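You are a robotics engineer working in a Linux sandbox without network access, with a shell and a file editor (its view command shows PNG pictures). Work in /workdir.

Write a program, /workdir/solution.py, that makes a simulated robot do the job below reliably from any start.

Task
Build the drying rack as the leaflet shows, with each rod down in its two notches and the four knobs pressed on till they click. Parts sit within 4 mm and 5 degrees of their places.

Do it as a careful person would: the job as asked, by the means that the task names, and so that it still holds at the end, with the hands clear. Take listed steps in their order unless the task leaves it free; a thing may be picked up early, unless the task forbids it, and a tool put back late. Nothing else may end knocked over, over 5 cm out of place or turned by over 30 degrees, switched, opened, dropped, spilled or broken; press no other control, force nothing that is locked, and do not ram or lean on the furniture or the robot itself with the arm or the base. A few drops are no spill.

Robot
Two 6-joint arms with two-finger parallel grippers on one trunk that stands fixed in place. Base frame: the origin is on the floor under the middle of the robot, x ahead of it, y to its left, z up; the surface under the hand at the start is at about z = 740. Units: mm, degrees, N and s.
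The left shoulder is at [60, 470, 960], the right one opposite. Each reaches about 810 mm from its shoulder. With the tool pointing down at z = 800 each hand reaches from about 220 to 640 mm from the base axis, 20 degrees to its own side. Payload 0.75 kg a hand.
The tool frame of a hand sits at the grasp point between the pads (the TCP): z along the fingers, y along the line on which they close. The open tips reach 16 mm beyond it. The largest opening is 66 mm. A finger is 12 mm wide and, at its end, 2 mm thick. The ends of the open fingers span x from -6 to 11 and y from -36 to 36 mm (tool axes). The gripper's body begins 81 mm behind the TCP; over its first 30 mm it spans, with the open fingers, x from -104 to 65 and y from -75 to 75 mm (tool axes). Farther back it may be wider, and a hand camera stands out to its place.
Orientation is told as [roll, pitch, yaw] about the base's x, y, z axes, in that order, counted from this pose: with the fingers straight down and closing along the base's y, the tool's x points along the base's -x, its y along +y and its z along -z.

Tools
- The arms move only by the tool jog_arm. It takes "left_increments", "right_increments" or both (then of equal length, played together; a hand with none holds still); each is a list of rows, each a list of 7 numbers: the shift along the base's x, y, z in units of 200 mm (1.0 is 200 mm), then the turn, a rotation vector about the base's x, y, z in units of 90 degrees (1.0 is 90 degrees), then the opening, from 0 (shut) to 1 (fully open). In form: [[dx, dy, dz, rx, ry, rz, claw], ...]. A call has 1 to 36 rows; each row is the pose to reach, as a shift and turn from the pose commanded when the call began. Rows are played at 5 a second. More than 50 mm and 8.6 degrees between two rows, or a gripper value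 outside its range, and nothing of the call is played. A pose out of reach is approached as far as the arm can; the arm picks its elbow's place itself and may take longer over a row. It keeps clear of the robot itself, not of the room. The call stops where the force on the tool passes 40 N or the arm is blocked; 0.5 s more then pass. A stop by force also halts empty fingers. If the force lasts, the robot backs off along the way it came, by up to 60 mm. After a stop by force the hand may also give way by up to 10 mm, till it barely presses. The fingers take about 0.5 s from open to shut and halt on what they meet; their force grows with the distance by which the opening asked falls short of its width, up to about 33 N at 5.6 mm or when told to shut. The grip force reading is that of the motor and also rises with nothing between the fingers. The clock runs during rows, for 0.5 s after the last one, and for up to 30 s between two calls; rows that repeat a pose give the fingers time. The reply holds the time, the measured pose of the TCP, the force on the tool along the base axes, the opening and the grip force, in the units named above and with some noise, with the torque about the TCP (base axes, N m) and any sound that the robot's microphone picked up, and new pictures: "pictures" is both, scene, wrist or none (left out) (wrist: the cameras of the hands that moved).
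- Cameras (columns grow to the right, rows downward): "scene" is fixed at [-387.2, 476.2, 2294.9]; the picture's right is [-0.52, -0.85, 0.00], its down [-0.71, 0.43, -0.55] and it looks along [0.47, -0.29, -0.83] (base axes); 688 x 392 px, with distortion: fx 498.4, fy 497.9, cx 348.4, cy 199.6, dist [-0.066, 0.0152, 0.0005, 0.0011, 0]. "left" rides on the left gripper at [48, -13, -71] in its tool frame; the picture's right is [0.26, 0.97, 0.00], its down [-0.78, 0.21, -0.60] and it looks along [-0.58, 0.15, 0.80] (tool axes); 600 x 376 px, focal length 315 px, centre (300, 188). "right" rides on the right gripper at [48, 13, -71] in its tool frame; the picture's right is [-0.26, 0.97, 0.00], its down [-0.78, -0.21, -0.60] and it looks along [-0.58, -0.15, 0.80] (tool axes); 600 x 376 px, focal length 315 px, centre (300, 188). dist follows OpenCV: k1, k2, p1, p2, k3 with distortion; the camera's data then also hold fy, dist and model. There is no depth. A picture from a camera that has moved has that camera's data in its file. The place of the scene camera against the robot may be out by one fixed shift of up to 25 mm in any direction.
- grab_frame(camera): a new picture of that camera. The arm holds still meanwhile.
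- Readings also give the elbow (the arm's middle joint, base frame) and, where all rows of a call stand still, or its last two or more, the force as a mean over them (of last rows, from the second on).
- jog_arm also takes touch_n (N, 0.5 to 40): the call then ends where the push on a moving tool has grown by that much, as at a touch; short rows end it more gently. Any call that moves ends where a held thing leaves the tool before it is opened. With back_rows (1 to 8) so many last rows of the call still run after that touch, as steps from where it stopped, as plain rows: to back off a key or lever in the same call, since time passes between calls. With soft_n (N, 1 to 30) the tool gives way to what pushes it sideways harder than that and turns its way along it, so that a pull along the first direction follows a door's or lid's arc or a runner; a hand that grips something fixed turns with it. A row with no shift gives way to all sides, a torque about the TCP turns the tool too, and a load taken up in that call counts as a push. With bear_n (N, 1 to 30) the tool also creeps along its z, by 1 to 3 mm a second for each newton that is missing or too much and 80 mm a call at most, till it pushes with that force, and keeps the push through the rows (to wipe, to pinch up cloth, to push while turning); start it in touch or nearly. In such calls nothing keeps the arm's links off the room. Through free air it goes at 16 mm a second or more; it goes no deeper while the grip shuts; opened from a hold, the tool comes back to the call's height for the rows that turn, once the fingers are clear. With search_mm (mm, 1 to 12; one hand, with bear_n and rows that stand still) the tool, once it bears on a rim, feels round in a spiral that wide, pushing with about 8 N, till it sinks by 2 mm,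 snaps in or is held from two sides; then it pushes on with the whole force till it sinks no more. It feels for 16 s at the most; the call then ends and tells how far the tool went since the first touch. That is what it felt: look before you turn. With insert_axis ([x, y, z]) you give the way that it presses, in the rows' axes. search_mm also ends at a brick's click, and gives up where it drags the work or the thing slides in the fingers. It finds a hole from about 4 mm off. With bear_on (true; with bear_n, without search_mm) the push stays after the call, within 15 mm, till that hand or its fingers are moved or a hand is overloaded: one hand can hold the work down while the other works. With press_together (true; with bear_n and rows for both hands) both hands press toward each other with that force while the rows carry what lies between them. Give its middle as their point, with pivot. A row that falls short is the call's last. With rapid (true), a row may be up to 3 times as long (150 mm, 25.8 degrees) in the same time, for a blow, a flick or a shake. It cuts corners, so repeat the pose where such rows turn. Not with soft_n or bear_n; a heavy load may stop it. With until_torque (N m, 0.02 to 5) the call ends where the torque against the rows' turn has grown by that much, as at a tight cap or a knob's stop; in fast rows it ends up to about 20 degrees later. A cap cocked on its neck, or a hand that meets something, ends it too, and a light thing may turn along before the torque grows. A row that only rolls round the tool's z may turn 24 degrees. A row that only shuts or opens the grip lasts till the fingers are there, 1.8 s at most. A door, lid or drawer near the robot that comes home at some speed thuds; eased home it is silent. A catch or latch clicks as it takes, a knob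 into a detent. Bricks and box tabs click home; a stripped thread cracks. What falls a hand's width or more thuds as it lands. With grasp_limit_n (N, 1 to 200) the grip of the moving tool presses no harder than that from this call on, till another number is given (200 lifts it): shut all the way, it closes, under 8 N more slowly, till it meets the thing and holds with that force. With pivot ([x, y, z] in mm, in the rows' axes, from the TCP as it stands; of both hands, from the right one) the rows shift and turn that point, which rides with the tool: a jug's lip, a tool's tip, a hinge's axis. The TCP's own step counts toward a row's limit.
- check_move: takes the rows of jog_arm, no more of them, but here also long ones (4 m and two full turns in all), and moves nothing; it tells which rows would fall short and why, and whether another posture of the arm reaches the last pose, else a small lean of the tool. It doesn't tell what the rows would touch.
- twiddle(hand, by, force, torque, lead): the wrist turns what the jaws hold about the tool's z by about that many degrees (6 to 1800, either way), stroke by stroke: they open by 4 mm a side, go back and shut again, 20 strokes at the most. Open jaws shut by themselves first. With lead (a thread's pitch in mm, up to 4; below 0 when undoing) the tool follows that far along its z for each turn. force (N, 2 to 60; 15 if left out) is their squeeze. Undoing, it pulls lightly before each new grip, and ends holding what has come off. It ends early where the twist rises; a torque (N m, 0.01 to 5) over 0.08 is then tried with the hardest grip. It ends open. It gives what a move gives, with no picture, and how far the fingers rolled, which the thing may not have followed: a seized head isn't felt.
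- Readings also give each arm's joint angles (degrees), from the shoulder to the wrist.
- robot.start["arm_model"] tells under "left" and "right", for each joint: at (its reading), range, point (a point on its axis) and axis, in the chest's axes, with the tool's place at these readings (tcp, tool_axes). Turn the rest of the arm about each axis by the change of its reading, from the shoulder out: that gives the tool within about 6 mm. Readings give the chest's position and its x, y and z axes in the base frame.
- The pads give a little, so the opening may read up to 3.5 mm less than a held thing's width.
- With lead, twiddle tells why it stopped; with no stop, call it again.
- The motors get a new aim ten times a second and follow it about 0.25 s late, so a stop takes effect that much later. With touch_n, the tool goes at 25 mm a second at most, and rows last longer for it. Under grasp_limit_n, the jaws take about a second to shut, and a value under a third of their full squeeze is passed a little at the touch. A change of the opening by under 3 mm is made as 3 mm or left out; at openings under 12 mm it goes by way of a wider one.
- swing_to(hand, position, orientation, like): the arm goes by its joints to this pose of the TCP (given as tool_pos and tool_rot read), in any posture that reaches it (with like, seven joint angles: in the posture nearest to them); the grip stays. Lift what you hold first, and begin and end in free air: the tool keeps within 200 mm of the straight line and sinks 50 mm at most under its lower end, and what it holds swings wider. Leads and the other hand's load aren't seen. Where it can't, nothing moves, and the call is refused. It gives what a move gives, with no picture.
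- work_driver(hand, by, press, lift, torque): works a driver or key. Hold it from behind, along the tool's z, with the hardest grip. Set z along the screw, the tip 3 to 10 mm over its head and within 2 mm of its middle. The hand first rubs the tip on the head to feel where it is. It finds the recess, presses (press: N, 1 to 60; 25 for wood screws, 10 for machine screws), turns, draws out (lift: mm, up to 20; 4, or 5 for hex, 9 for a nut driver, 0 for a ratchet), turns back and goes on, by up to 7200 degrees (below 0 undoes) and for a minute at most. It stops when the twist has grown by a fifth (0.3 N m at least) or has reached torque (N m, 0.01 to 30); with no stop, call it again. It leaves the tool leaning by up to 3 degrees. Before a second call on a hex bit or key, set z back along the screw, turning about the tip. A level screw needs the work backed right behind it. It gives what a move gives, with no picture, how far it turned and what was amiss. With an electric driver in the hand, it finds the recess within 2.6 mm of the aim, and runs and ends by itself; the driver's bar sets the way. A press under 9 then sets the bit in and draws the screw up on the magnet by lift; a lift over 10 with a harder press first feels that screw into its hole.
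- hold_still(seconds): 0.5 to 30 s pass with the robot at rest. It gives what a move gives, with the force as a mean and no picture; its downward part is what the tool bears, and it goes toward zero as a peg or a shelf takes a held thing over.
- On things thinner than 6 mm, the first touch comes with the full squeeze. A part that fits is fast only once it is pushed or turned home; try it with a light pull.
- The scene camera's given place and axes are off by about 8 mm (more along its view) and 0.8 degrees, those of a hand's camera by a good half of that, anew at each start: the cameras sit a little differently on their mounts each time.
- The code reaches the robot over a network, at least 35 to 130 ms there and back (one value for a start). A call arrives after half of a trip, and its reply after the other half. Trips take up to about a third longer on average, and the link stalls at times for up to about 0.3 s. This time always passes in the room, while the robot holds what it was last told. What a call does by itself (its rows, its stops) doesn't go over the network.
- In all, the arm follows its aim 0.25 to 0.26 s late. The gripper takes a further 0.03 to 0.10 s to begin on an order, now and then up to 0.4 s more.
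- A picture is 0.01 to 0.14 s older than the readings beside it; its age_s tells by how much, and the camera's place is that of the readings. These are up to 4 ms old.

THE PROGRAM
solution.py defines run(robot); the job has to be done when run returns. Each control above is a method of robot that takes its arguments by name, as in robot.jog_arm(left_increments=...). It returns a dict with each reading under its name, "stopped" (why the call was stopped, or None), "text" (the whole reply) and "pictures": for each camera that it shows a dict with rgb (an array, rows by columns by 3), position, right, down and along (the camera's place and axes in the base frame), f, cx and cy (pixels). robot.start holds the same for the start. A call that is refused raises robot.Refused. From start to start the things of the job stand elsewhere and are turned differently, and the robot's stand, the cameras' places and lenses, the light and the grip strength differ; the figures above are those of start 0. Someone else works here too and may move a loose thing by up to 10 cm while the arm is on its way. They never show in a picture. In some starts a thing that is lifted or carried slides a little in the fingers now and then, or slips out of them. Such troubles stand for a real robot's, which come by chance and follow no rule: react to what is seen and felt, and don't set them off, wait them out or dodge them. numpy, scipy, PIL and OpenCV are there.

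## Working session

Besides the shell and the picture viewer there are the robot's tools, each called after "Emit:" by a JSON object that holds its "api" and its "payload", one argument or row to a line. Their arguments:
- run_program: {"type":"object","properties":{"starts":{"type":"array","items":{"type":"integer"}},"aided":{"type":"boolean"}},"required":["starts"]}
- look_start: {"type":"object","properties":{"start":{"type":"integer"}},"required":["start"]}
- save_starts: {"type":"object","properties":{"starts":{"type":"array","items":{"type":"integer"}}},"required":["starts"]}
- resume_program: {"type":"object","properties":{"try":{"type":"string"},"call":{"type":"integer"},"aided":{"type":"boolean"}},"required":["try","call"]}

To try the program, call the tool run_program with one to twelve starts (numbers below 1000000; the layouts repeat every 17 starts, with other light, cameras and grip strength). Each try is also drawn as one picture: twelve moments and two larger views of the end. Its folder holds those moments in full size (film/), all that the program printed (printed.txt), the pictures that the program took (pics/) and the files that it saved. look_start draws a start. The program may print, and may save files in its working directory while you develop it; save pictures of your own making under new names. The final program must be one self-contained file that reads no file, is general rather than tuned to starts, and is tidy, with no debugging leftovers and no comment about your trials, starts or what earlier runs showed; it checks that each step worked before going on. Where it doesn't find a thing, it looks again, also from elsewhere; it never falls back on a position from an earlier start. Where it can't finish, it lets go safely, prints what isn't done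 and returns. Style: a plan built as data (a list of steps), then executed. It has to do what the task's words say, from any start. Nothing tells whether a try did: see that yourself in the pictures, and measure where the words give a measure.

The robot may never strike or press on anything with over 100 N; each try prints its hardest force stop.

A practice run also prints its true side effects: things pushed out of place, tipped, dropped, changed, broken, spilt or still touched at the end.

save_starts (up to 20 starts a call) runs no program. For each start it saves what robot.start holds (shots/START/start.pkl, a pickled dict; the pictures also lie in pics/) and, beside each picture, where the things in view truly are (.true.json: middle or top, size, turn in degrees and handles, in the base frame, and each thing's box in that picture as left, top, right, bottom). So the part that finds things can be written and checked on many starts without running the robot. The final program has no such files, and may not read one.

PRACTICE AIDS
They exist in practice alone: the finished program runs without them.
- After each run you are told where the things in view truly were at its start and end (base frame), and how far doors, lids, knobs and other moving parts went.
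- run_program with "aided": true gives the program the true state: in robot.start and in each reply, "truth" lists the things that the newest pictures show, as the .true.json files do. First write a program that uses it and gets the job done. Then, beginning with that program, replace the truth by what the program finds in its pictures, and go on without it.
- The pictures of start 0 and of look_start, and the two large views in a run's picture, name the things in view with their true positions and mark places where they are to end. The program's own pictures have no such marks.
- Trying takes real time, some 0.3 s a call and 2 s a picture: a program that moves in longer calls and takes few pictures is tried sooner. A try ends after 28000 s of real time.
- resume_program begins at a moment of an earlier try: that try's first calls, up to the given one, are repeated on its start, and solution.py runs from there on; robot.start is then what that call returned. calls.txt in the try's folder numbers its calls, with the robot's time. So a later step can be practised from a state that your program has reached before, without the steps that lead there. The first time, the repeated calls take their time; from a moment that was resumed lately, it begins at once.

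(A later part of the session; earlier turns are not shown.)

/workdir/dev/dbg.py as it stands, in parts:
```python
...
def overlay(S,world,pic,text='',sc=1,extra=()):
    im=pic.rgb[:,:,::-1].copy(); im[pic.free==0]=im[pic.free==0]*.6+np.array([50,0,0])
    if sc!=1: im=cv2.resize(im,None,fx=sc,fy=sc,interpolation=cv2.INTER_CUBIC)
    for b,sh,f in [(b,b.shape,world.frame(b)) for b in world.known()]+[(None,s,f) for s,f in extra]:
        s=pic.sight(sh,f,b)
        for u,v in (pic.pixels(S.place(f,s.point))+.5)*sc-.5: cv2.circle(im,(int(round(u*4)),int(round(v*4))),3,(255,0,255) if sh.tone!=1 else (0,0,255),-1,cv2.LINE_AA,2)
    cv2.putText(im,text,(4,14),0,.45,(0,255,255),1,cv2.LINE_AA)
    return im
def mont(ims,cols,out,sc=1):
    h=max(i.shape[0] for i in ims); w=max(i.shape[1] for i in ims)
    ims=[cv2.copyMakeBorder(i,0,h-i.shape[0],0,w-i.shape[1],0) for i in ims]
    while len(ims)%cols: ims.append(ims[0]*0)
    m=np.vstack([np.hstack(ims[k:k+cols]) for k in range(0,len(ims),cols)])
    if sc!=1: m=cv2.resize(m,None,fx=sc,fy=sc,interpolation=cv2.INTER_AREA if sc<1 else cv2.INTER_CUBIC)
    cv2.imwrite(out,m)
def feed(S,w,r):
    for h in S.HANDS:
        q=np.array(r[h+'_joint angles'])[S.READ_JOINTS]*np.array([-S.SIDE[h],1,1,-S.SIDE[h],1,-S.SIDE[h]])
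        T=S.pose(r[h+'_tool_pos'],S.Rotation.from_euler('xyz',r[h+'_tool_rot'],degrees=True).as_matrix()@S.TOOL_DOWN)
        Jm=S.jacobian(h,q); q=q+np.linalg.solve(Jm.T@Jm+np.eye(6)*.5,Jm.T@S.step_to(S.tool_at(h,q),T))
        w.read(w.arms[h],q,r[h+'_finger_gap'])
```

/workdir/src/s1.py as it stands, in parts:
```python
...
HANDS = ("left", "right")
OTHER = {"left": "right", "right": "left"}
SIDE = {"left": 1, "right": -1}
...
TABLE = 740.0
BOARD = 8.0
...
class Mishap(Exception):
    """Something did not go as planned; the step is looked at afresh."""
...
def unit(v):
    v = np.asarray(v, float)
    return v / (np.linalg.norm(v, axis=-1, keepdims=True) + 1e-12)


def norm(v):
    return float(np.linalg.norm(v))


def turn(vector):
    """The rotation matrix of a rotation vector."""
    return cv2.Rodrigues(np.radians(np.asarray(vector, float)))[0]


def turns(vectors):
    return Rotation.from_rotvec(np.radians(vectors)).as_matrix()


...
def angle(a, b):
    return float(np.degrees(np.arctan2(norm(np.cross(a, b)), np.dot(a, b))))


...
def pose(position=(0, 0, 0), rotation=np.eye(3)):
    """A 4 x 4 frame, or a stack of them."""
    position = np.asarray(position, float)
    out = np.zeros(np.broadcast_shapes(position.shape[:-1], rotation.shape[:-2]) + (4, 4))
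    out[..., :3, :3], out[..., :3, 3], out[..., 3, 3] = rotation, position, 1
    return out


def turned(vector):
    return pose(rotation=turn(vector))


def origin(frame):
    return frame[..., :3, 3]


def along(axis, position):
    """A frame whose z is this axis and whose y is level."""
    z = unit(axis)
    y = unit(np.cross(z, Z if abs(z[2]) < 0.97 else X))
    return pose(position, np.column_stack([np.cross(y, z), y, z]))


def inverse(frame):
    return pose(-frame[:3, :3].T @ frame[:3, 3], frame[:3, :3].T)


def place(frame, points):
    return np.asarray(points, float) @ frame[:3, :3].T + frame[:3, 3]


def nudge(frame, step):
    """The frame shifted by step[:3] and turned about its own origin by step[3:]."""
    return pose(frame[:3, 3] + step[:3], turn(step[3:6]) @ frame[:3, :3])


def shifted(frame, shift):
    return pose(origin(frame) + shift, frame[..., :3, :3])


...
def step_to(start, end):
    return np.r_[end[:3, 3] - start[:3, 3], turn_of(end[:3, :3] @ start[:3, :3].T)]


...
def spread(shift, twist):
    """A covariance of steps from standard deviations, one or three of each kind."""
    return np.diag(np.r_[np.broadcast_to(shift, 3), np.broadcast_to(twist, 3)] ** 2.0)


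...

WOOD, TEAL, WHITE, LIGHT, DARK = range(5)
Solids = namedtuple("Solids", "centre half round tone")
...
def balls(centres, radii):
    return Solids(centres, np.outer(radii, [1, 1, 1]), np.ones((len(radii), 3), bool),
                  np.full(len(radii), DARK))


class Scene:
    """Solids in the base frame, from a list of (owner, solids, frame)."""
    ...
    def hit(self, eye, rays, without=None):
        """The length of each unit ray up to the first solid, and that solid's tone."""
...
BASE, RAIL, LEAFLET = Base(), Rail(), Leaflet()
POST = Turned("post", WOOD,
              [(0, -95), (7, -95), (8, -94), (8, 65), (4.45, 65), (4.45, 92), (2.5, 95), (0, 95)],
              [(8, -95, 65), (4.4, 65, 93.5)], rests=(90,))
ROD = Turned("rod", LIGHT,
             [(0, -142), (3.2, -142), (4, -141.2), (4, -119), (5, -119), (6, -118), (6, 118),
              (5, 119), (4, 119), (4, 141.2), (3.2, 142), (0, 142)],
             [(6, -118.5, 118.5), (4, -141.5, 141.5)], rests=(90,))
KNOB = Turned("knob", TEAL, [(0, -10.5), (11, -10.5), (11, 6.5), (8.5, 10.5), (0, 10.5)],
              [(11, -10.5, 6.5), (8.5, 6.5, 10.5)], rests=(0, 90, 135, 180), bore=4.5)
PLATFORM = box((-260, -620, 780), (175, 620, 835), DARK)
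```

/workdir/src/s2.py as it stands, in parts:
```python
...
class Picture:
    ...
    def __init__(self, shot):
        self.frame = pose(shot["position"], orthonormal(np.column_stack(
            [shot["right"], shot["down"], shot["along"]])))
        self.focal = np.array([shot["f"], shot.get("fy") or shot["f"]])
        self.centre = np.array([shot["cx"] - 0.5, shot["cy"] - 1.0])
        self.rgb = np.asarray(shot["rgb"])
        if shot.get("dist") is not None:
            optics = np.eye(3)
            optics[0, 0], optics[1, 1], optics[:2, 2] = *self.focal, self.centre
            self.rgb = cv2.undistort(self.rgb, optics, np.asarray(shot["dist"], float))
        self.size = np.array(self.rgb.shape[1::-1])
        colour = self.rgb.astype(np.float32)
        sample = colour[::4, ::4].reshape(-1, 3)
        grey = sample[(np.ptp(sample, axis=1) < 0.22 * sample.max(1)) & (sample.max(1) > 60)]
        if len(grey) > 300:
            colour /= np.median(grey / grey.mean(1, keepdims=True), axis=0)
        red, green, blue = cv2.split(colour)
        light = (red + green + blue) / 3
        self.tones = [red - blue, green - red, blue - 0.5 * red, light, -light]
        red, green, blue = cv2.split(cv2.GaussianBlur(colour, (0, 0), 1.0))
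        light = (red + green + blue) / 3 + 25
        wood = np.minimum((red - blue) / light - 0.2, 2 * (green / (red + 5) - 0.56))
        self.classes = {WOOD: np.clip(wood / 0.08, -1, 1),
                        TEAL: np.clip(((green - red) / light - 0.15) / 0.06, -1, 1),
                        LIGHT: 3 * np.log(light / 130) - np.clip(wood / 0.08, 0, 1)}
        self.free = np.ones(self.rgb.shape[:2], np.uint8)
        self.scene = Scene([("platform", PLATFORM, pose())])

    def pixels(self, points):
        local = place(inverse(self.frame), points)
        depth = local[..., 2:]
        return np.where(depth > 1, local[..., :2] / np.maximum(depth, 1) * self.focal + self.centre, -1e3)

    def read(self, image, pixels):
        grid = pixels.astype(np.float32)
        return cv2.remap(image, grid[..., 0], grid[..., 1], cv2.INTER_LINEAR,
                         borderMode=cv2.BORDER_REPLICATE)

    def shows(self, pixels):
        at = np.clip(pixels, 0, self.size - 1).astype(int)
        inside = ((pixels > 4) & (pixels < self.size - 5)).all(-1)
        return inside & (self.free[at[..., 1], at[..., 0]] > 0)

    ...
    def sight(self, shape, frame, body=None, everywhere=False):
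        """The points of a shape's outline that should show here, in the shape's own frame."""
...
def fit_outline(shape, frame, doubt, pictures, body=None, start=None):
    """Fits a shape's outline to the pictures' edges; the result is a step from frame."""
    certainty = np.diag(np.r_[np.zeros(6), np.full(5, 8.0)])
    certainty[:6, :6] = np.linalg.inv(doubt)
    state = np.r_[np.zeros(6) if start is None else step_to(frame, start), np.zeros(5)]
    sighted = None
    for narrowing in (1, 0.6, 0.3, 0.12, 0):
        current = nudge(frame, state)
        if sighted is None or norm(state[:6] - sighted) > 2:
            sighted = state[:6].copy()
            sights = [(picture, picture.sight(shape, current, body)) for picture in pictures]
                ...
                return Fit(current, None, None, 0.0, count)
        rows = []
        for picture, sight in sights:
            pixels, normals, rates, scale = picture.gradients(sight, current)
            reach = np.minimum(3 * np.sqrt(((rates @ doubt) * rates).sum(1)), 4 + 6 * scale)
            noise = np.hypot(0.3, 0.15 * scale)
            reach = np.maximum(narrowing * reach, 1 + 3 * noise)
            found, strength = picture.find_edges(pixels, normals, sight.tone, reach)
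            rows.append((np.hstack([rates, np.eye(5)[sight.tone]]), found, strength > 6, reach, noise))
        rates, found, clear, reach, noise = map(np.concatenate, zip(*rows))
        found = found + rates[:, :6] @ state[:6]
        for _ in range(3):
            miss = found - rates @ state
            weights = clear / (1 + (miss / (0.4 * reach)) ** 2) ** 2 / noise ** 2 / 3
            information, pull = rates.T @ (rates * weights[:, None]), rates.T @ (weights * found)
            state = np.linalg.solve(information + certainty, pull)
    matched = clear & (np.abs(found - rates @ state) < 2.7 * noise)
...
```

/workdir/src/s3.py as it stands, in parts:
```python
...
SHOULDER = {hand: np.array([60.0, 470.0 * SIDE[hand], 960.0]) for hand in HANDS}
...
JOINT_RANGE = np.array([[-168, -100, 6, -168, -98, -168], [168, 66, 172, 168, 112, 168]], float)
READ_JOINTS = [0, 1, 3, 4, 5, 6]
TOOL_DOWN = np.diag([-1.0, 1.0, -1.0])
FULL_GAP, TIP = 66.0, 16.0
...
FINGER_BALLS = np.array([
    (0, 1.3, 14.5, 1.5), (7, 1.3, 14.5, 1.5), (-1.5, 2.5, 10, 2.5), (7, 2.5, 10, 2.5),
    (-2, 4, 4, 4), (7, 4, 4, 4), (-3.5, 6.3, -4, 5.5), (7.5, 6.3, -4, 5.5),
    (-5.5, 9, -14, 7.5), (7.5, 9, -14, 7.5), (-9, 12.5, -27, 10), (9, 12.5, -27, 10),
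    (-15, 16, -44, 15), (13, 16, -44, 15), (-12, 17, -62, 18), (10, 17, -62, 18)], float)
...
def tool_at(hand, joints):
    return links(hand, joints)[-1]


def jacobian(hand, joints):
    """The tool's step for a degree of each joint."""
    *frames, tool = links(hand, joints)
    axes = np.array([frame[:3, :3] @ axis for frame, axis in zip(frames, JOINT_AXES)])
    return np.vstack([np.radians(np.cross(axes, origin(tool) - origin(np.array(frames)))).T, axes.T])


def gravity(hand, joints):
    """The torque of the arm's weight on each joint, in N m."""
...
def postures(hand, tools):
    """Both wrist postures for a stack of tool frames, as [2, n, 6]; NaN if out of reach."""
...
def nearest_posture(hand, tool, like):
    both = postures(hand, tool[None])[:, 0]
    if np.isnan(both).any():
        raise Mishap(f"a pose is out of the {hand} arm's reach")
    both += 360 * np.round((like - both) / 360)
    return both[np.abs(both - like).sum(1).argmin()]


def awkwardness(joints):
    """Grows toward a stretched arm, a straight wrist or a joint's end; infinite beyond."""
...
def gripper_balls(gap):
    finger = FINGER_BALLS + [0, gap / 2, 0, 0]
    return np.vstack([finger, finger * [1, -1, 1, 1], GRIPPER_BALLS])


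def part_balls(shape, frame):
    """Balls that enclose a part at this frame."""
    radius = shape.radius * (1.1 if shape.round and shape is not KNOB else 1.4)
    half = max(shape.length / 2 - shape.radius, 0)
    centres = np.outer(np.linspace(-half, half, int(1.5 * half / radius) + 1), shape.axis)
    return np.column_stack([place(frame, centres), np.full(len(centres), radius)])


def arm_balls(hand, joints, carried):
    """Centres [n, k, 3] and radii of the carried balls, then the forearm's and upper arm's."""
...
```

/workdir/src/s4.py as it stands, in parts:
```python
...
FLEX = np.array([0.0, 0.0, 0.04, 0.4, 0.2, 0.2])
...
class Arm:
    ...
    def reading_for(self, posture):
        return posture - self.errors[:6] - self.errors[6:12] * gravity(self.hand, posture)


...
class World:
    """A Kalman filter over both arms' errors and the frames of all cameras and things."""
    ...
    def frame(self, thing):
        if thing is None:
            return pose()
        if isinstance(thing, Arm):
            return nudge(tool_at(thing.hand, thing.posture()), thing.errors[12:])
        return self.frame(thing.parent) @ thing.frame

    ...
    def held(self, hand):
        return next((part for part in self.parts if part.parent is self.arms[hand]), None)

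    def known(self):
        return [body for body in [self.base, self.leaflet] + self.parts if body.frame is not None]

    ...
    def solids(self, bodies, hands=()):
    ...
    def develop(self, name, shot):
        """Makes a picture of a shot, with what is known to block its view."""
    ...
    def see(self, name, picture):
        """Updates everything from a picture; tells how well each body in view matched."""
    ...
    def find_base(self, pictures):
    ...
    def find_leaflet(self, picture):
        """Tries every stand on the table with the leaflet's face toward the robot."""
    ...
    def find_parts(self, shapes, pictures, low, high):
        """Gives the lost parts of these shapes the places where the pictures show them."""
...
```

View /workdir/pics/m.png

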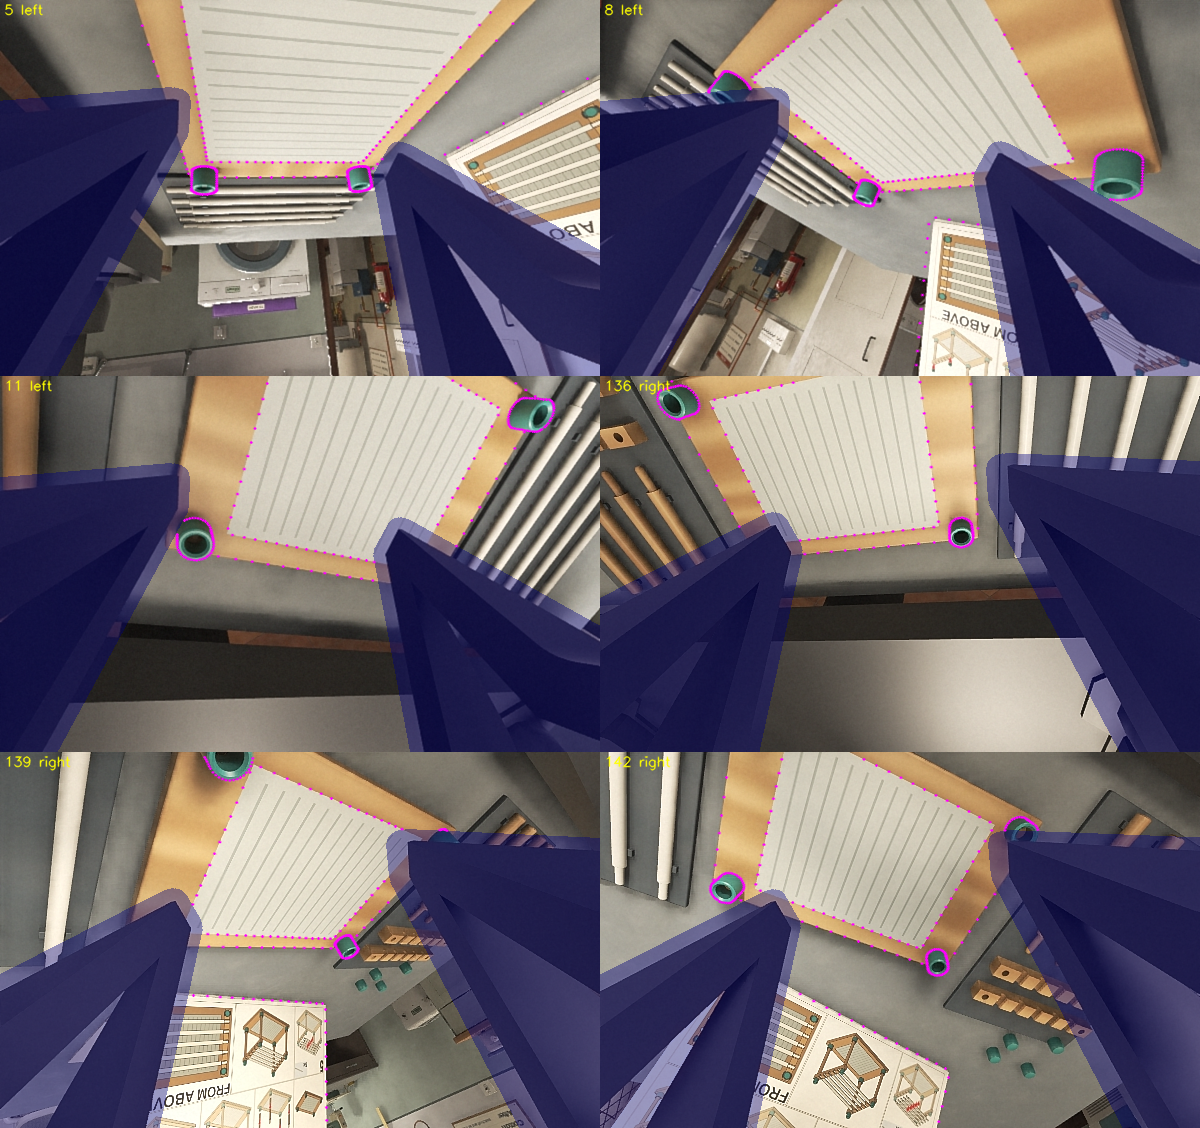

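```bash
cd /workdir/dev; cat > u4.py <<'E'
from dbg import *
import s4 as S, json
from s4 import *
log=pickle.load(open(f'../runs/004_start0/log.pkl','rb')); w=World(); s=log[0][2]; feed(S,w,s)
pic=w.develop('scene',s['pictures']['scene']); w.find_base([pic]); w.see('scene',pic); w.find_leaflet(pic)
# calibrate on run 007 first (same start)
for i,(nm,k,r) in enumerate(pickle.load(open(f'../runs/007_start0/log.pkl','rb'))):
    if 'time_s' in r: feed(S,w,r)
    for h in HANDS:
        if i and h in r.get('pictures',{}): w.see(h,w.develop(h,r['pictures'][h]))
P={}
def go(show=()):
    ims=[]
    for i,(nm,k,r) in enumerate(log[:43]):
        if 'time_s' in r: feed(S,w,r)
        for h in HANDS:
            if i and h in r.get('pictures',{}):
                t0=time.time(); pic=w.develop(h,r['pictures'][h]); m=w.see(h,pic); P[i]=pic
                if show: print(i,h,' '.join(f'{b.shape.name[:2]}{v:.2f}' for b,v in m.items()),round(time.time()-t0,2))
                if i in show: ims.append(overlay(S,w,pic,f'{i} {h}'))
    return ims
go()
for shapes in([POST,RAIL],[KNOB],[ROD]):
    t0=time.time(); got=w.find_parts(shapes,list(P.values()),*WORK_AREA); print(time.time()-t0)
    for p in got: print(p.shape.name,origin(p.frame),p.frame[:3,2],p.frame[:3,0] if p.shape is RAIL else '')
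mont(go((21,24,30,33,39,42)),2,'../pics/m.png')
for p in w.known()[2:]: print(p.shape.name,origin(p.frame),p.frame[:3,2])
pickle.dump((w,P),open('/tmp/w4.pkl','wb'))
E
timeout 500 python3 u4.py
```

```text
24.817659854888916
rail [486.98 277.96 757.9 ] [-0.01  0.    1.  ] [-0.  1. -0.]
rail [535.13 278.17 757.74] [-0.01  0.    1.  ] [-0.  1. -0.]
post [356.84 301.27 755.68] [1. 0. 0.] 
post [357.1  251.21 755.62] [1. 0. 0.] 
post [356.7  351.39 755.77] [1. 0. 0.] 
post [357.29 201.21 755.94] [ 1.  0. -0.] 
4.3994715213775635
knob [642.74 219.88 750.18] [ 0.   -0.01  1.  ] 
knob [627.36 369.96 750.92] [-0.05 -0.    1.  ] 
knob [614.   280.54 751.15] [0.98 0.16 0.05] 
8.973439931869507
rod [ 429.44 -366.11  755.43] [ 1.  0. -0.] 
rod [ 428.82 -322.29  756.64] [ 1.    0.   -0.01] 
rod [ 430.23 -278.64  753.24] [1.   0.01 0.  ] 
rod [ 429.76 -410.18  754.8 ] [ 1.  0. -0.] 
rod [ 430.04 -235.03  753.86] [1. 0. 0.] 
3 right ba0.96 kn1.00 0.04
6 right  0.04
9 right ba0.97 ra1.00 ra1.00 kn1.00 kn1.00 kn0.82 0.05
12 right ba0.94 ro0.87 ro0.94 0.05
15 right ba0.99 ro1.00 0.04
18 right ba0.92 ro0.90 ro0.98 0.04
21 right ro1.00 ro1.00 ro1.00 ro1.00 ro1.00 0.05
24 right ro0.97 ro0.82 ro1.00 ro1.00 ro1.00 0.05
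27 right ro1.00 ro1.00 ro1.00 ro1.00 ro1.00 0.05
30 left po1.00 po1.00 po1.00 po1.00 ra1.00 ra1.00 kn0.97 kn1.00 kn0.92 0.07
33 left po1.00 po1.00 po1.00 po0.93 ra1.00 ra0.97 0.05
36 left po0.91 po0.91 po0.84 po1.00 ra0.99 ra1.00 kn0.81 0.05
39 left ra0.93 kn0.96 kn0.94 0.04
42 left kn0.95 kn0.91 kn0.84 0.04
post [356.92 301.24 755.64] [1. 0. 0.]
post [357.14 251.17 755.89] [ 1.    0.01 -0.  ]
post [356.79 351.28 755.88] [ 1.    0.01 -0.01]
post [357.34 201.2  756.31] [ 1.    0.01 -0.  ]
rail [486.9  277.94 757.95] [-0.01  0.01  1.  ]
rail [534.98 278.24 757.7 ] [-0.01  0.    1.  ]
knob [643.07 220.3  750.14] [-0.02  0.03  1.  ]
knob [628.16 370.51 749.81] [-0.03  0.    1.  ]
knob [614.12 281.14 751.11] [0.98 0.17 0.08]
rod [ 430.99 -366.76  753.92] [ 1.    0.   -0.01]
rod [ 430.24 -322.65  754.32] [ 1.  0. -0.]
rod [ 429.25 -278.6   754.56] [ 1.  0. -0.]
rod [ 430.16 -410.87  753.93] [ 1.  0. -0.]
rod [ 429.07 -234.74  754.75] [1. 0. 0.]
```

View /workdir/pics/m.png

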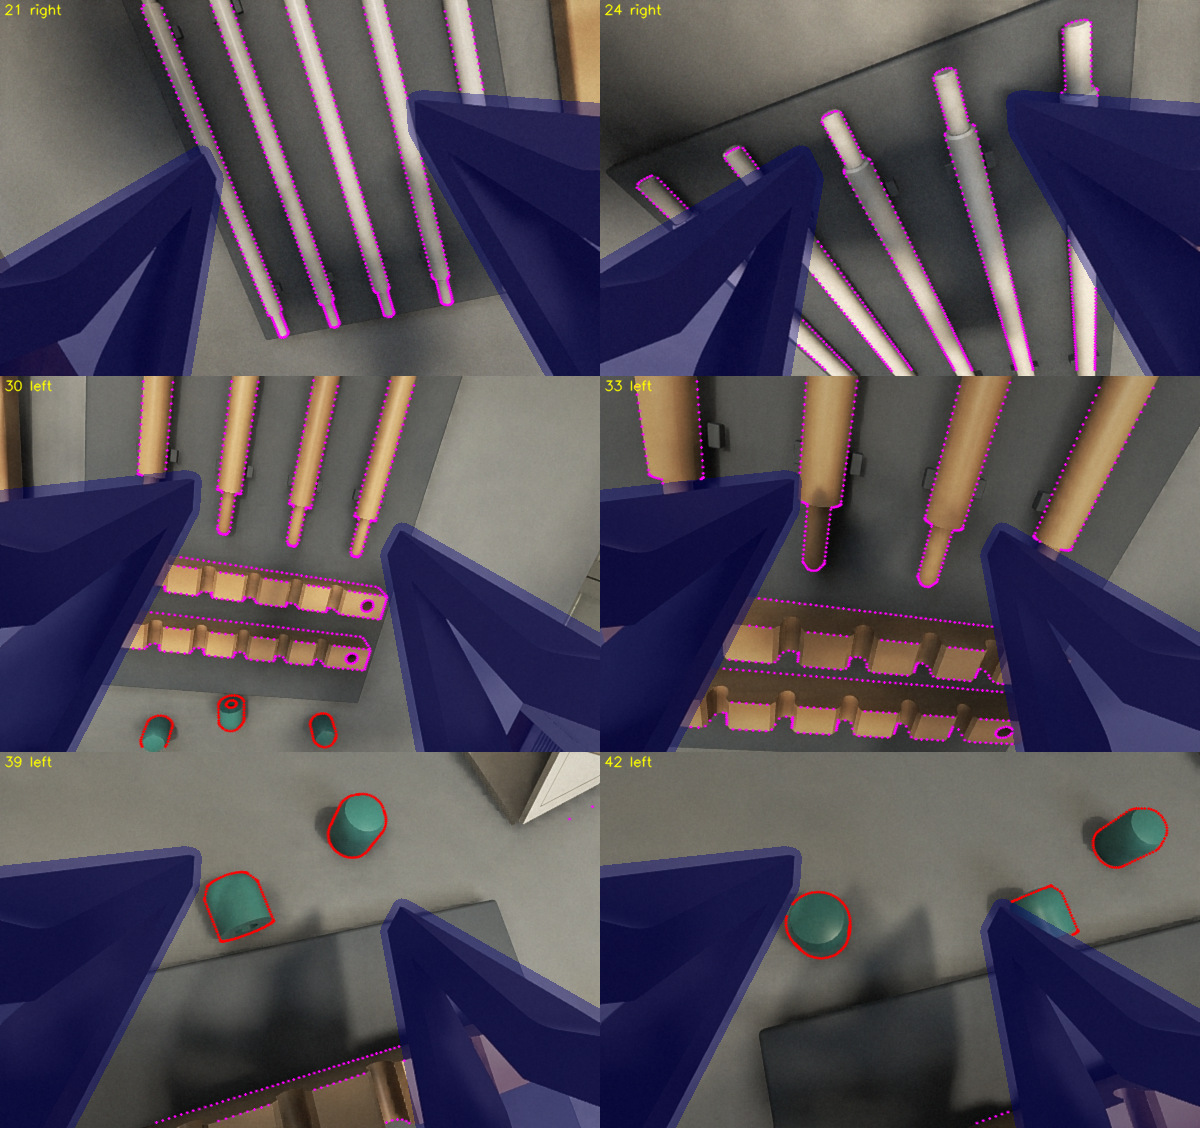

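```bash
cd /workdir/dev; cat > u5.py <<'E'
from dbg import *
import s4 as S
from s4 import *
w,P=pickle.load(open('/tmp/w4.pkl','rb'))
ims=[]
def crop(pic,sh,f,at,half,sc):
    c=pic.pixels(place(f,at)).astype(int); im=cv2.getRectSubPix(pic.rgb[:,:,::-1].copy(),(2*half+1,2*half+1),(float(c[0]),float(c[1]))); im=cv2.resize(im,None,fx=sc,fy=sc,interpolation=cv2.INTER_CUBIC); im=(255*(im/255)**.7).astype(np.uint8)
    s=pic.sight(sh,f)
    for u,v in (pic.pixels(place(f,s.point))-c+half+.5)*sc-.5: cv2.circle(im,(int(round(u*4)),int(round(v*4))),4,(0,0,255),-1,cv2.LINE_AA,2)
    return cv2.resize(im,(400,400))
for pic in P.values(): pic.scene=Scene([("p",PLATFORM,pose())])
kn=[p for p in w.known() if p.shape.name=='knob']; po=[p for p in w.known() if p.shape.name=='post']
for i,k in((39,0),(39,2),(42,1),(42,0),(30,2)):
    fit=fit_outline(KNOB,kn[k].frame,spread(2,4),[P[i]]); print(i,k,fit.support,step_to(kn[k].frame,fit.frame)); ims.append(crop(P[i],KNOB,fit.frame,[0,0,0],45 if i>30 else 25,5 if i>30 else 8))
for i,k,at in((33,1,[0,0,80]),(36,1,[0,0,80]),(33,2,[0,0,20])):
    fit=fit_outline(POST,po[k].frame,spread(2,2),[P[i]]); print(i,k,fit.support,step_to(po[k].frame,fit.frame)); ims.append(crop(P[i],POST,fit.frame,at,60,4))
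mont(ims,4,'../pics/m.png')
E
timeout 500 python3 u5.py
```

```text
39 0 0.968421052631579 [ 0.72 -0.77 -1.42 -1.04 -0.96  0.01]
39 2 0.9814814814814815 [ 1.   -0.23 -2.99  0.18 -1.15  0.3 ]
42 1 0.9230769230769231 [ 0.46  0.02 -1.76 -0.32 -0.04 -0.01]
42 0 0.9726027397260274 [ 0.94 -2.87 -2.14  2.87  1.07  0.03]
30 2 0.9206349206349206 [ 0.6   0.57 -1.15 -0.5   3.28 -0.85]
33 1 1.0 [-0.1  -0.02 -0.36  0.   -0.19  0.11]
36 1 0.8163265306122449 [-0.01 -0.74  2.7   0.01 -1.98 -0.39]
33 2 1.0 [ 0.12  0.41 -0.62 -0.    0.57  0.6 ]
```

View /workdir/pics/m.png

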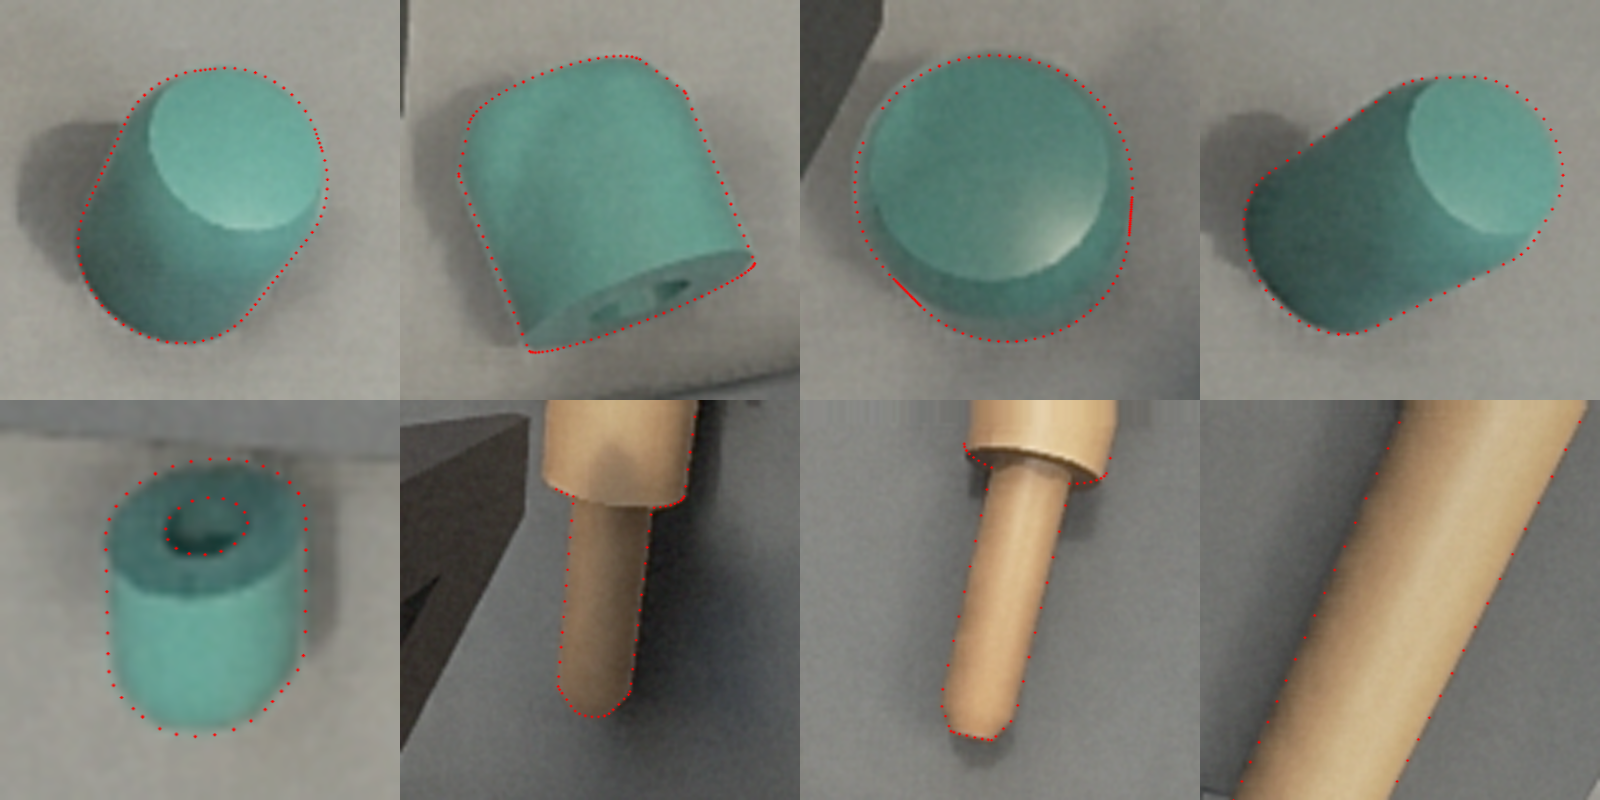

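```bash
cd /workdir/src; python3 - <<'E'
s=open('s2.py').read()
s=s.replace("certainty = np.diag(np.r_[np.zeros(6), np.full(5, 8.0)])","certainty = np.diag(np.r_[np.zeros(6), np.full(5, 0.8)])")
s=s.replace("rows.append((np.hstack([rates, np.eye(5)[sight.tone]]), found, strength > 6, reach, noise))","biases = np.eye(5)[sight.tone] * noise[:, None]\n            rows.append((np.hstack([rates, biases]), found, strength > 6, reach, noise))")
s=s.replace('''                        LIGHT: 3 * np.log(light / 130) - np.clip(wood / 0.08, 0, 1)}''','''                        LIGHT: 3 * np.log(light / 130) - np.clip(wood / 0.08, 0, 1),
                        GREY: 1 - (np.abs(red - green) + np.abs(green - blue)) / light / 0.17}''')
open('s2.py','w').write(s)
s=open('s1.py').read()
s=s.replace("WOOD, TEAL, WHITE, LIGHT, DARK = range(5)","WOOD, TEAL, WHITE, LIGHT, DARK, GREY = range(6)")
s=s.replace("[(0, -10.5), (11, -10.5), (11, 6.5), (8.5, 10.5), (0, 10.5)]","[(0, -10.4), (10.9, -10.4), (10.9, 6.5), (8.5, 10.4), (0, 10.4)]").replace("[(11, -10.5, 6.5), (8.5, 6.5, 10.5)]","[(10.9, -10.4, 6.5), (8.5, 6.5, 10.4)]")
open('s1.py','w').write(s)
E
cat > s5.py <<'E'
from s4 import *


# ---------------------------------------------------------------- choosing grips, views and routes

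Grips = namedtuple("Grips", "tool cost")
Choice = namedtuple("Choice", "cost tool joints")
BACK_OFF, RISE, GRIP_ROOM = 45.0, 40.0, 14.0
SPINS = pose(rotation=turns(np.outer(np.arange(0, 360, 15), Z)))
AIM_PIXEL = np.array([290.0, 105.0])


def grips(shape, offsets, tilts, best_tilt=0.0):
    """Tool frames, in a part's frame, whose tips stay just clear of what it lies on."""
    tools, costs = [], []
    rolls = [pose()] if shape.round else [turned(X * roll) @ turned(Y * -90) for roll in (0, 90, 180, 270)]
    for roll, offset, tilt, flip in itertools.product(rolls, offsets, tilts, (1, -1)):
        sin, cos = np.sin(np.radians(tilt)), np.cos(np.radians(tilt))
        bite = 6.5 if shape is KNOB else (min(shape.radius - 1.6, 7.5) - 5 * abs(sin)) / cos
        y, z = flip * Y, -cos * X - sin * Z
        pad = pose(Z * offset, np.column_stack([np.cross(y, z), y, z]))
        tools.append(roll @ pad @ pose((-3.4, 0, bite - TIP)))
        costs.append((offset / 45) ** 2 + ((tilt - best_tilt) / 45) ** 2)
    return Grips(np.array(tools), np.array(costs))


GRIPS = {POST: grips(POST, (-35, -15, 5, 25, 45), range(-45, 46, 15)),
         RAIL: grips(RAIL, (-48, -16, 0, 16, 48), range(-45, 46, 15)),
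         ROD: grips(ROD, (-70, -45, -20, 0, 20, 45, 70), range(-45, 46, 15)),
         KNOB: grips(KNOB, (0,), (-90, -70, -45, -20, 0, 20, 35, 45, 60, 75, 90), best_tilt=90)}


def open_gap(shape):
    return 2 * shape.radius + GRIP_ROOM


def spun(shape, frame):
    """The frames that a part may have and still lie just like this."""
    return along(frame[:3, 2], origin(frame)) @ SPINS if shape.round else frame[None]


def lowest(shape, frame):
    """About the height of a part's lowest point."""
    rise = abs(frame[2, :3] @ shape.axis)
    return origin(frame)[2] - rise * shape.length / 2 - np.sqrt(1 - min(rise, 1) ** 2) * shape.radius


def backed(tools, distance):
    return tools @ pose(-Z * distance)


class Planner:
    """Finds postures and routes that keep an arm clear of everything known."""

    def __init__(self, world):
        self.world = world
        self.lenses = {}
        self.random = np.random.RandomState(1)

    def obstacles(self, hand, other_arm=True, without=()):
        world = self.world
        bodies = [body for body in world.known() if body is not world.held(hand) and body not in without]
        return world.solids(bodies, [OTHER[hand]] if other_arm else [])

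    def carried(self, hand):
        part, own = self.world.held(hand), gripper_balls(self.world.arms[hand].gap)
        return np.vstack([own, part_balls(part.shape, part.frame)]) if part else own

    def clearance(self, hand, joints, carried, scene, finger_floor=None, limit=30.0):
        """For each posture, the least distance from the arm and its load to anything."""
        centres, radii = arm_balls(hand, joints, carried)
        gaps = scene.distance(centres, radii + limit) - radii
        heights = centres[..., 2] - radii - TABLE - BOARD
        fingers, count = 2 * len(FINGER_BALLS), len(carried)
        if finger_floor is not None:
            heights[:, :fingers] = np.where(heights[:, :fingers] + TABLE + BOARD > finger_floor, limit, -1)
        pedestal = np.broadcast_to(SHOULDER[hand] - np.outer([20, 110], Z), (len(centres), 2, 3))
        own = np.concatenate([centres[:, count:count + 4], centres[:, -5:], pedestal], axis=1)
        apart = np.linalg.norm(centres[:, fingers:count, None] - own[:, None], axis=-1)
        apart -= radii[fingers:count, None] + np.r_[45, 30, 30, 30, [35] * 5, 70, 100]
        return np.minimum(np.minimum(gaps, heights).min(1), apart.min((1, 2)))

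    def rate(self, hand, tools, gap, scene, floor, rise=RISE):
        """The cost and posture of each tool frame, to be reached from behind and from above."""
        stages = np.array([postures(hand, stage) for stage in (
            tools, backed(tools, BACK_OFF / 3), backed(tools, BACK_OFF),
            shifted(tools, Z * rise / 2), shifted(tools, Z * rise))])
        costs = awkwardness(stages).max(0)
        costs[~(np.abs(stages - stages[0]).max((0, 3)) < 40)] = np.inf
        joints = stages[:, costs.argmin(0), np.arange(len(tools))]
        cost = costs.min(0)
        for stage in joints:
            open_ = np.flatnonzero(np.isfinite(cost))
            if len(open_):
                room = self.clearance(hand, stage[open_], gripper_balls(gap), scene, floor, 12.0)
                cost[open_] += np.where(room > 1.5, (np.maximum(7 - room, 0) / 5) ** 2, np.inf)
        return cost, joints[0]

    def best_for_each(self, hand, shape, frames, tools, scene, floor, rise=RISE):
        """For each of these grips, the best choice among the part's frames."""
        tools = frames[:, None] @ tools
        cost, joints = self.rate(hand, tools.reshape(-1, 4, 4), open_gap(shape), scene, floor, rise)
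        cost, joints = cost.reshape(tools.shape[:2]), joints.reshape(tools.shape[:2] + (6,))
        best = cost.argmin(0), np.arange(tools.shape[1])
        return Choice(cost[best], tools[best], joints[best])

    def deliveries(self, hand, part, goals, tools=None):
        """For each grip, the best way to leave the part at one of these frames."""
        scene = Scene(self.obstacles(hand, other_arm=False, without=[part]))
        tools = GRIPS[part.shape].tool if tools is None else tools
        floor = min(lowest(part.shape, goal) for goal in goals) - 3 * (len(tools) == 1)
        return self.best_for_each(hand, part.shape, goals, tools, scene, floor, rise=RISE + 8)

    def pickups(self, hand, part, frame=None, things=None):
        """For each grip, the best way to take the part from where it is."""
        frame = self.world.frame(part) if frame is None else frame
        things = things or self.obstacles(hand, isinstance(part.parent, Arm), without=[part])
        scene = Scene(things + [(part, part.shape.solids, frame)])
        floor = max(TABLE - 1, lowest(part.shape, frame) - 0.3) if part.parent is None else TABLE
        choice = self.best_for_each(hand, part.shape, spun(part.shape, frame), GRIPS[part.shape].tool,
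                                    scene, floor)
        return choice._replace(cost=choice.cost + GRIPS[part.shape].cost)

    def best_pickup(self, hand, part, delivery_costs, **where):
        choice = self.pickups(hand, part, **where)
        total = choice.cost + delivery_costs
        best = total.argmin()
        return Choice(total[best], choice.tool[best], choice.joints[best])

    def handover(self, giver, part, delivery_costs):
        """How one hand takes a long part, and where it holds it out for the other."""
        taker, shape = OTHER[giver], part.shape
        pickups = self.pickups(giver, part)
        scene = Scene(self.obstacles(giver, other_arm=False, without=[part]))
        things = self.obstacles(taker, other_arm=False, without=[part])
        lies = [turn(Z * yaw) @ rest for yaw in (0, 90, 180, 270) for rest in shape.rests[:1]]
        best = None
        for rotation in [np.eye(3)] if shape is POST else lies:
            frame = pose((350, 0, 1075 if shape is POST else 1040), rotation)
            offers = self.best_for_each(giver, shape, spun(shape, frame), GRIPS[shape].tool, scene, TABLE)
            costs = pickups.cost + offers.cost
            offsets = np.abs(place(inverse(frame), origin(offers.tool)) @ shape.axis)
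            for grip in np.argsort(np.where(offsets > 22, costs, np.inf))[:6]:
                if np.isfinite(costs[grip]) and (best is None or costs[grip] < best[0]):
                    centres, radii = arm_balls(giver, offers.joints[grip], gripper_balls(open_gap(shape)))
                    arm = [(giver, balls(centres[0], radii + 3), pose())]
                    cost = costs[grip] + self.best_pickup(taker, part, delivery_costs, frame=frame,
                                                          things=things + arm).cost
                    if np.isfinite(cost) and (best is None or cost < best[0]):
                        best = (cost, Choice(cost, pickups.tool[grip], pickups.joints[grip]),
                                offers.joints[grip])
        return best

    def viewpoint(self, hand, targets, distances, slopes, earlier=(), margin=25.0, keep_clear=()):
        """A posture from which the hand's camera sees most of these points from a new side."""
        world, lens = self.world, self.lenses[hand]
        centre, mount = np.mean(targets, axis=0), world.cameras[hand].frame
        scene = Scene(self.obstacles(hand) + list(keep_clear))
        blocking = Scene(self.obstacles(hand))
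        aim = along(np.r_[(AIM_PIXEL - lens.centre) / lens.focal, 1], (0, 0, 0))
        rolled = SPINS[::2] @ inverse(aim)
        cameras, costs = [], []
        for azimuth, slope, distance in itertools.product(range(0, 360, 20), slopes, distances):
            way = turn(Z * azimuth) @ turn(-Y * slope) @ X
            eye = centre + distance * way
            if norm(eye - SHOULDER[hand]) > 740:
                continue
            lengths = np.linalg.norm(targets - eye, axis=1)
            open_ = blocking.hit(eye, unit(targets - eye))[0] > lengths - 15
            frames = along(-way, eye) @ rolled
            local = (targets - eye) @ frames[:, :3, :3]
            pixels = local[..., :2] / np.maximum(local[..., 2:], 1) * lens.focal + lens.centre
            seen = (lens.shows(pixels) & open_).mean(1)
            stale = sum(max(0, 1 - angle(way, origin(camera) - centre) / 60) for camera, _ in earlier)
            cameras.append(frames)
            costs.append(np.where(seen > 0.25, 12 * (1 - seen) + 8 * stale + distance / 70, np.inf))
        if not cameras:
            return None
        joints = postures(hand, np.concatenate(cameras) @ inverse(mount)).reshape(-1, 6)
        cost = np.tile(np.concatenate(costs), 2) + 0.6 * awkwardness(joints)
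        cost += np.nan_to_num(np.abs(joints - world.arms[hand].joints).max(1)) / 120
        for _, posture in earlier:
            cost += np.nan_to_num(np.maximum(1 - np.linalg.norm(joints - posture, axis=1) / 90, 0))
        order = np.argsort(cost)[:min(np.isfinite(cost).sum(), 1200)]
        for batch in np.array_split(order, len(order) // 100 + 1) if len(order) else ():
            free = self.clearance(hand, joints[batch], gripper_balls(FULL_GAP), scene, limit=margin + 1) > margin
            if free.any():
                return joints[batch[free.argmax()]]
        return None

    def route(self, hand, goal, margin=16.0):
        """Postures between which the arm can go straight by its joints; None if there are none."""
        start, carried = self.world.arms[hand].posture(), self.carried(hand)
        scene = Scene(self.obstacles(hand))
        ends = np.array([start, goal])
        end_points = origin(tool_at(hand, ends))
        end_room = self.clearance(hand, ends, carried, scene, limit=margin + 1)
        if end_room[1] < -2:
            return None

        def free(joints):
            away = np.linalg.norm(origin(tool_at(hand, joints))[:, None] - end_points, axis=-1)
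            needed = np.minimum((end_room - 1.5 + 0.12 * away).min(1), margin)
            return self.clearance(hand, joints, carried, scene, limit=margin + 1) > needed

        def between(a, b):
            return np.linspace(a, b, int(np.abs((b - a) * [1, 1, 0.8, 0.4, 0.5, 0.3]).max() / 1.2) + 3)

        if free(between(start, goal)).all():
            return [goal]
        nodes = [start, goal]
        for end in ends:
            tool = tool_at(hand, end)
            ways = [shifted(tool, Z * height) for height in (50, 110, 190)]
            ways += [backed(tool, distance) for distance in (50, 110)]
            both = postures(hand, np.array(ways)).reshape(-1, 6)
            nodes += list(both[np.abs(both - end).max(1) < 60])
            nodes += [end + [0, -lift, 0, 0, 0, 0] for lift in (12, 25, 40)]
            nodes += list(end + self.random.randn(8, 6) * [8, 8, 10, 12, 12, 15] - [0, 10, 0, 0, 0, 0])
        middles = start + self.random.rand(50, 1) * (goal - start)
        nodes = np.vstack([nodes, middles + self.random.randn(50, 6) * [14, 14, 16, 20, 20, 25] - [0, 22, 0, 0, 0, 0]])
        usable = free(nodes) & ((nodes > JOINT_RANGE[0]) & (nodes < JOINT_RANGE[1])).all(1) & (nodes[:, 2] > 27)
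        usable[:2] = True
        nodes = nodes[usable]
        lengths = np.linalg.norm((nodes[:, None] - nodes) * [1, 1, 1, 0.5, 0.5, 0.4], axis=-1)
        lengths, proven = 6 + lengths + lengths ** 2 / 150, set()
        for _ in range(250):
            costs, before = dijkstra(lengths, indices=0, return_predecessors=True)
            if costs[1] > 1e5:
                break
            chain = [1]
            while chain[0] != 0:
                chain.insert(0, before[chain[0]])
            for a, b in zip(chain, chain[1:]):
                if (a, b) not in proven and not free(between(nodes[a], nodes[b])).all():
                    lengths[a, b] = lengths[b, a] = 1e6
                    break
                proven.add((a, b))
            else:
                return list(nodes[chain[1:]])
        return None
E
cat > s6.py <<'E'
from s5 import *


# ---------------------------------------------------------------- driving the robot

# A joint comes to rest off its aim: by its give under load, and by a dead band of friction.
GIVE = np.array([0.16, 0.16, 0.14, 0.6, 0.3, 0.6])
BAND, BAND_PER_LOAD = np.array([0.15, 0.15, 0.15, 0.15, 0.2, 0.15]), np.array([0, 0.09, 0.09, 0, 0, 0])
REST = np.array([0.0, -28.0, 112.0, 0.0, 78.0, 0.0])


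class Driver:
    """Moves the arms to true poses, making up for their errors, and takes the pictures."""

    def __init__(self, robot, world, planner):
        self.robot, self.world, self.planner = robot, world, planner
        self.aim = dict.fromkeys(HANDS)
        self.claw = dict.fromkeys(HANDS, 1.0)
        self.push = dict.fromkeys(HANDS, 0.0)
        self.learnt = {hand: np.zeros((3, 6)) for hand in HANDS}
        self.clicks = 0
        self.take_in(robot.start)

    def call(self, control, **arguments):
        try:
            reply = getattr(self.robot, control)(**arguments)
        except self.robot.Refused as refusal:
            raise Mishap(f"{control} was refused: {refusal}") from None
        if "time_s" in reply:
            self.take_in(reply)
        return reply

    def take_in(self, reply):
        for hand, arm in self.world.arms.items():
            joints = np.array(reply[f"{hand}_joint angles"])[READ_JOINTS] * self.signs(hand)
            rotation = Rotation.from_euler("xyz", reply[f"{hand}_tool_rot"], degrees=True).as_matrix()
            miss = step_to(tool_at(hand, joints), pose(reply[f"{hand}_tool_pos"], rotation @ TOOL_DOWN))
            rates = jacobian(hand, joints)
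            joints += np.linalg.solve(rates.T @ rates + 0.5 * np.eye(6), rates.T @ miss)
            self.world.read(arm, joints, reply[f"{hand}_finger_gap"])
        self.clicks += "click" in reply["text"]

    @staticmethod
    def signs(hand):
        return np.array([-SIDE[hand], 1, 1, -SIDE[hand], 1, -SIDE[hand]])

    def tool(self, hand):
        return self.world.frame(self.world.arms[hand])

    def look(self, name):
        """Takes a picture and learns from it; gives it and how well each body matched."""
        picture = self.world.develop(name, self.call("grab_frame", camera=name)["pictures"][name])
        matches = self.world.see(name, picture)
        if name in HANDS and self.world.arms[name].gap > FULL_GAP - 3:
            self.planner.lenses[name] = picture
        return picture, matches

    def swing(self, hand, aim):
        tool = tool_at(hand, aim)
        angles = Rotation.from_matrix(tool[:3, :3] @ TOOL_DOWN).as_euler("xyz", degrees=True)
        reply = self.call("swing_to", hand=hand, position=origin(tool).tolist(), orientation=angles.tolist(),
                          like=np.insert(aim * self.signs(hand), 2, 0).tolist())
        self.aim[hand] = aim
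        self.check(hand, reply)

    def check(self, hand, reply):
        if reply["stopped"]:
            self.aim[hand], self.push[hand] = None, 0.0
            self.learnt[hand][:] = 0
            raise Mishap(f"the {hand} arm was stopped: {reply['stopped']}")

    def play(self, hand, aims):
        """Sends these aims of the joints as rows, with more between them where needed."""
        arm = self.world.arms[hand]
        rows = [arm.joints if self.aim[hand] is None else self.aim[hand]]
        for aim in aims:
            step = step_to(tool_at(hand, rows[-1]), tool_at(hand, aim))
            count = int(max(norm(step[:3]) / 44, norm(step[3:]) / 7.8)) + 1
            rows += list(np.linspace(rows[-1], aim, count + 1)[1:])
        for first in range(0, len(rows) - 1, 36):
            start, *tools = tool_at(hand, np.array(rows[first:first + 37]))
            steps = [step_to(start, tool) / [200, 200, 200, 90, 90, 90] for tool in tools]
            reply = self.call("jog_arm", pictures="none",
                              **{f"{hand}_increments": [[*step.tolist(), self.claw[hand]] for step in steps]})
            self.check(hand, reply)
        if self.aim[hand] is not None:
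            self.aim[hand] = rows[-1]

    def lead(self, hand, joints, ways, push):
        """How far the aims must lie off the joints while they move these ways and push down."""
        pushed = push * np.degrees(jacobian(hand, joints)[2]) / 1000
        load = gravity(hand, joints) + pushed
        return -GIVE * load - FLEX * pushed + ways * (BAND + BAND_PER_LOAD * np.abs(load))

    def follow(self, hand, path, push=0.0, learn=False):
        """Takes the joints through these true postures, pushing down this hard at the end."""
        arm = self.world.arms[hand]
        readings = np.array([arm.joints] + [arm.reading_for(posture) for posture in path])
        held_lead = (arm.joints if self.aim[hand] is None else self.aim[hand]) - arm.joints
        idle = np.ptp(readings, axis=0) < [0.025, 0.025, 0.03, 0.06, 0.06, 0.12]
        pushes = np.linspace(self.push[hand], push, len(readings))
        aims, ways, first_lead = [], np.zeros(6, int), self.lead(hand, arm.joints, 0, pushes[0])
        for before, joints, force in zip(readings, readings[1:], pushes[1:]):
            ways = np.where((np.abs(joints - before) > 0.004) & ~idle, np.sign(joints - before), ways).astype(int)
            lead = self.lead(hand, joints, ways, force)
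            lead += np.where(ways == 0, held_lead - first_lead, self.learnt[hand][ways, np.arange(6)])
            aims.append(joints + lead)
        taut = held_lead + 0.8 * (aims[0] - readings[1] - held_lead)
        self.push[hand] = push
        self.play(hand, [arm.joints + taut] + aims + aims[-1:] * 2)
        if learn and self.aim[hand] is not None:
            surplus = self.aim[hand] - arm.joints - self.lead(hand, arm.joints, ways, 0)
            self.learnt[hand][ways, np.arange(6)] = np.clip(surplus, -0.6, 0.6)

    def travel(self, hand, goal, margin=16.0):
        """Goes to a true posture by a free route; tells whether there was one."""
        arm = self.world.arms[hand]
        if self.aim[hand] is None:
            self.swing(hand, arm.joints + self.lead(hand, arm.joints, 0, 0))
        for attempt in range(3):
            route = self.planner.route(hand, goal, margin)
            if route is None:
                return False
            self.learnt[hand][:] = 0
            path, last = [], arm.posture()
            for posture in route:
                if attempt:
                    self.swing(hand, arm.reading_for(posture) + self.lead(hand, posture, 0, 0))
                tools = tool_at(hand, np.linspace(last, posture, 9))
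                steps = np.array([step_to(a, b) for a, b in zip(tools, tools[1:])])
                count = max(np.linalg.norm(steps[:, :3], axis=1).sum() / 36, np.abs(posture - last).max() / 9,
                            np.linalg.norm(steps[:, 3:], axis=1).sum() / 7)
                path += list(np.linspace(last, posture, int(count) + 2)[1:])
                last = posture
            if not attempt:
                self.follow(hand, path, learn=True)
            if np.abs(arm.posture() - goal).max() < 5:
                return True
            self.aim[hand] = None
        raise Mishap(f"the {hand} arm does not get where it is sent")

    def slide(self, hand, goal, pace=10.0, push=0.0, learn=True):
        """Takes the tool straight to this frame, by this many mm a row."""
        arm = self.world.arms[hand]
        start = tool_at(hand, arm.posture())
        step = step_to(self.tool(hand), goal)
        count = int(max(norm(step[:3]) / pace, norm(step[3:]) / 3, abs(push - self.push[hand]) / 3)) + 1
        path = [arm.posture()]
        for share in np.arange(1, count + 1) / count:
            path.append(nearest_posture(hand, nudge(start, share * step), path[-1]))
        if np.abs(np.diff(path, axis=0)).max() > 25:
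            raise Mishap(f"the {hand} wrist would have to flip over")
        self.follow(hand, path[1:], push, learn and not push)

    def settle(self, hand, goal, tolerance=0.5, point=(0, 0, 0)):
        """Corrects the tool until this point of it is where the goal frame has it."""
        for _ in range(6):
            tool = self.tool(hand)
            miss = (place(goal, point) - place(tool, point)) * [1, 1, 0.6]
            if norm(miss) < tolerance and norm(step_to(tool, goal)[3:]) < tolerance:
                break
            self.slide(hand, goal, pace=6.0)

    def set_gap(self, hand, gap):
        """Opens the fingers to this gap, or shuts them hard with 0."""
        if abs(gap / FULL_GAP - self.claw[hand]) > 0.01:
            self.claw[hand] = float(gap / FULL_GAP)
            aim = self.aim[hand]
            self.play(hand, [self.world.arms[hand].joints if aim is None else aim] * 3)
E
```

```text
(no output)
```

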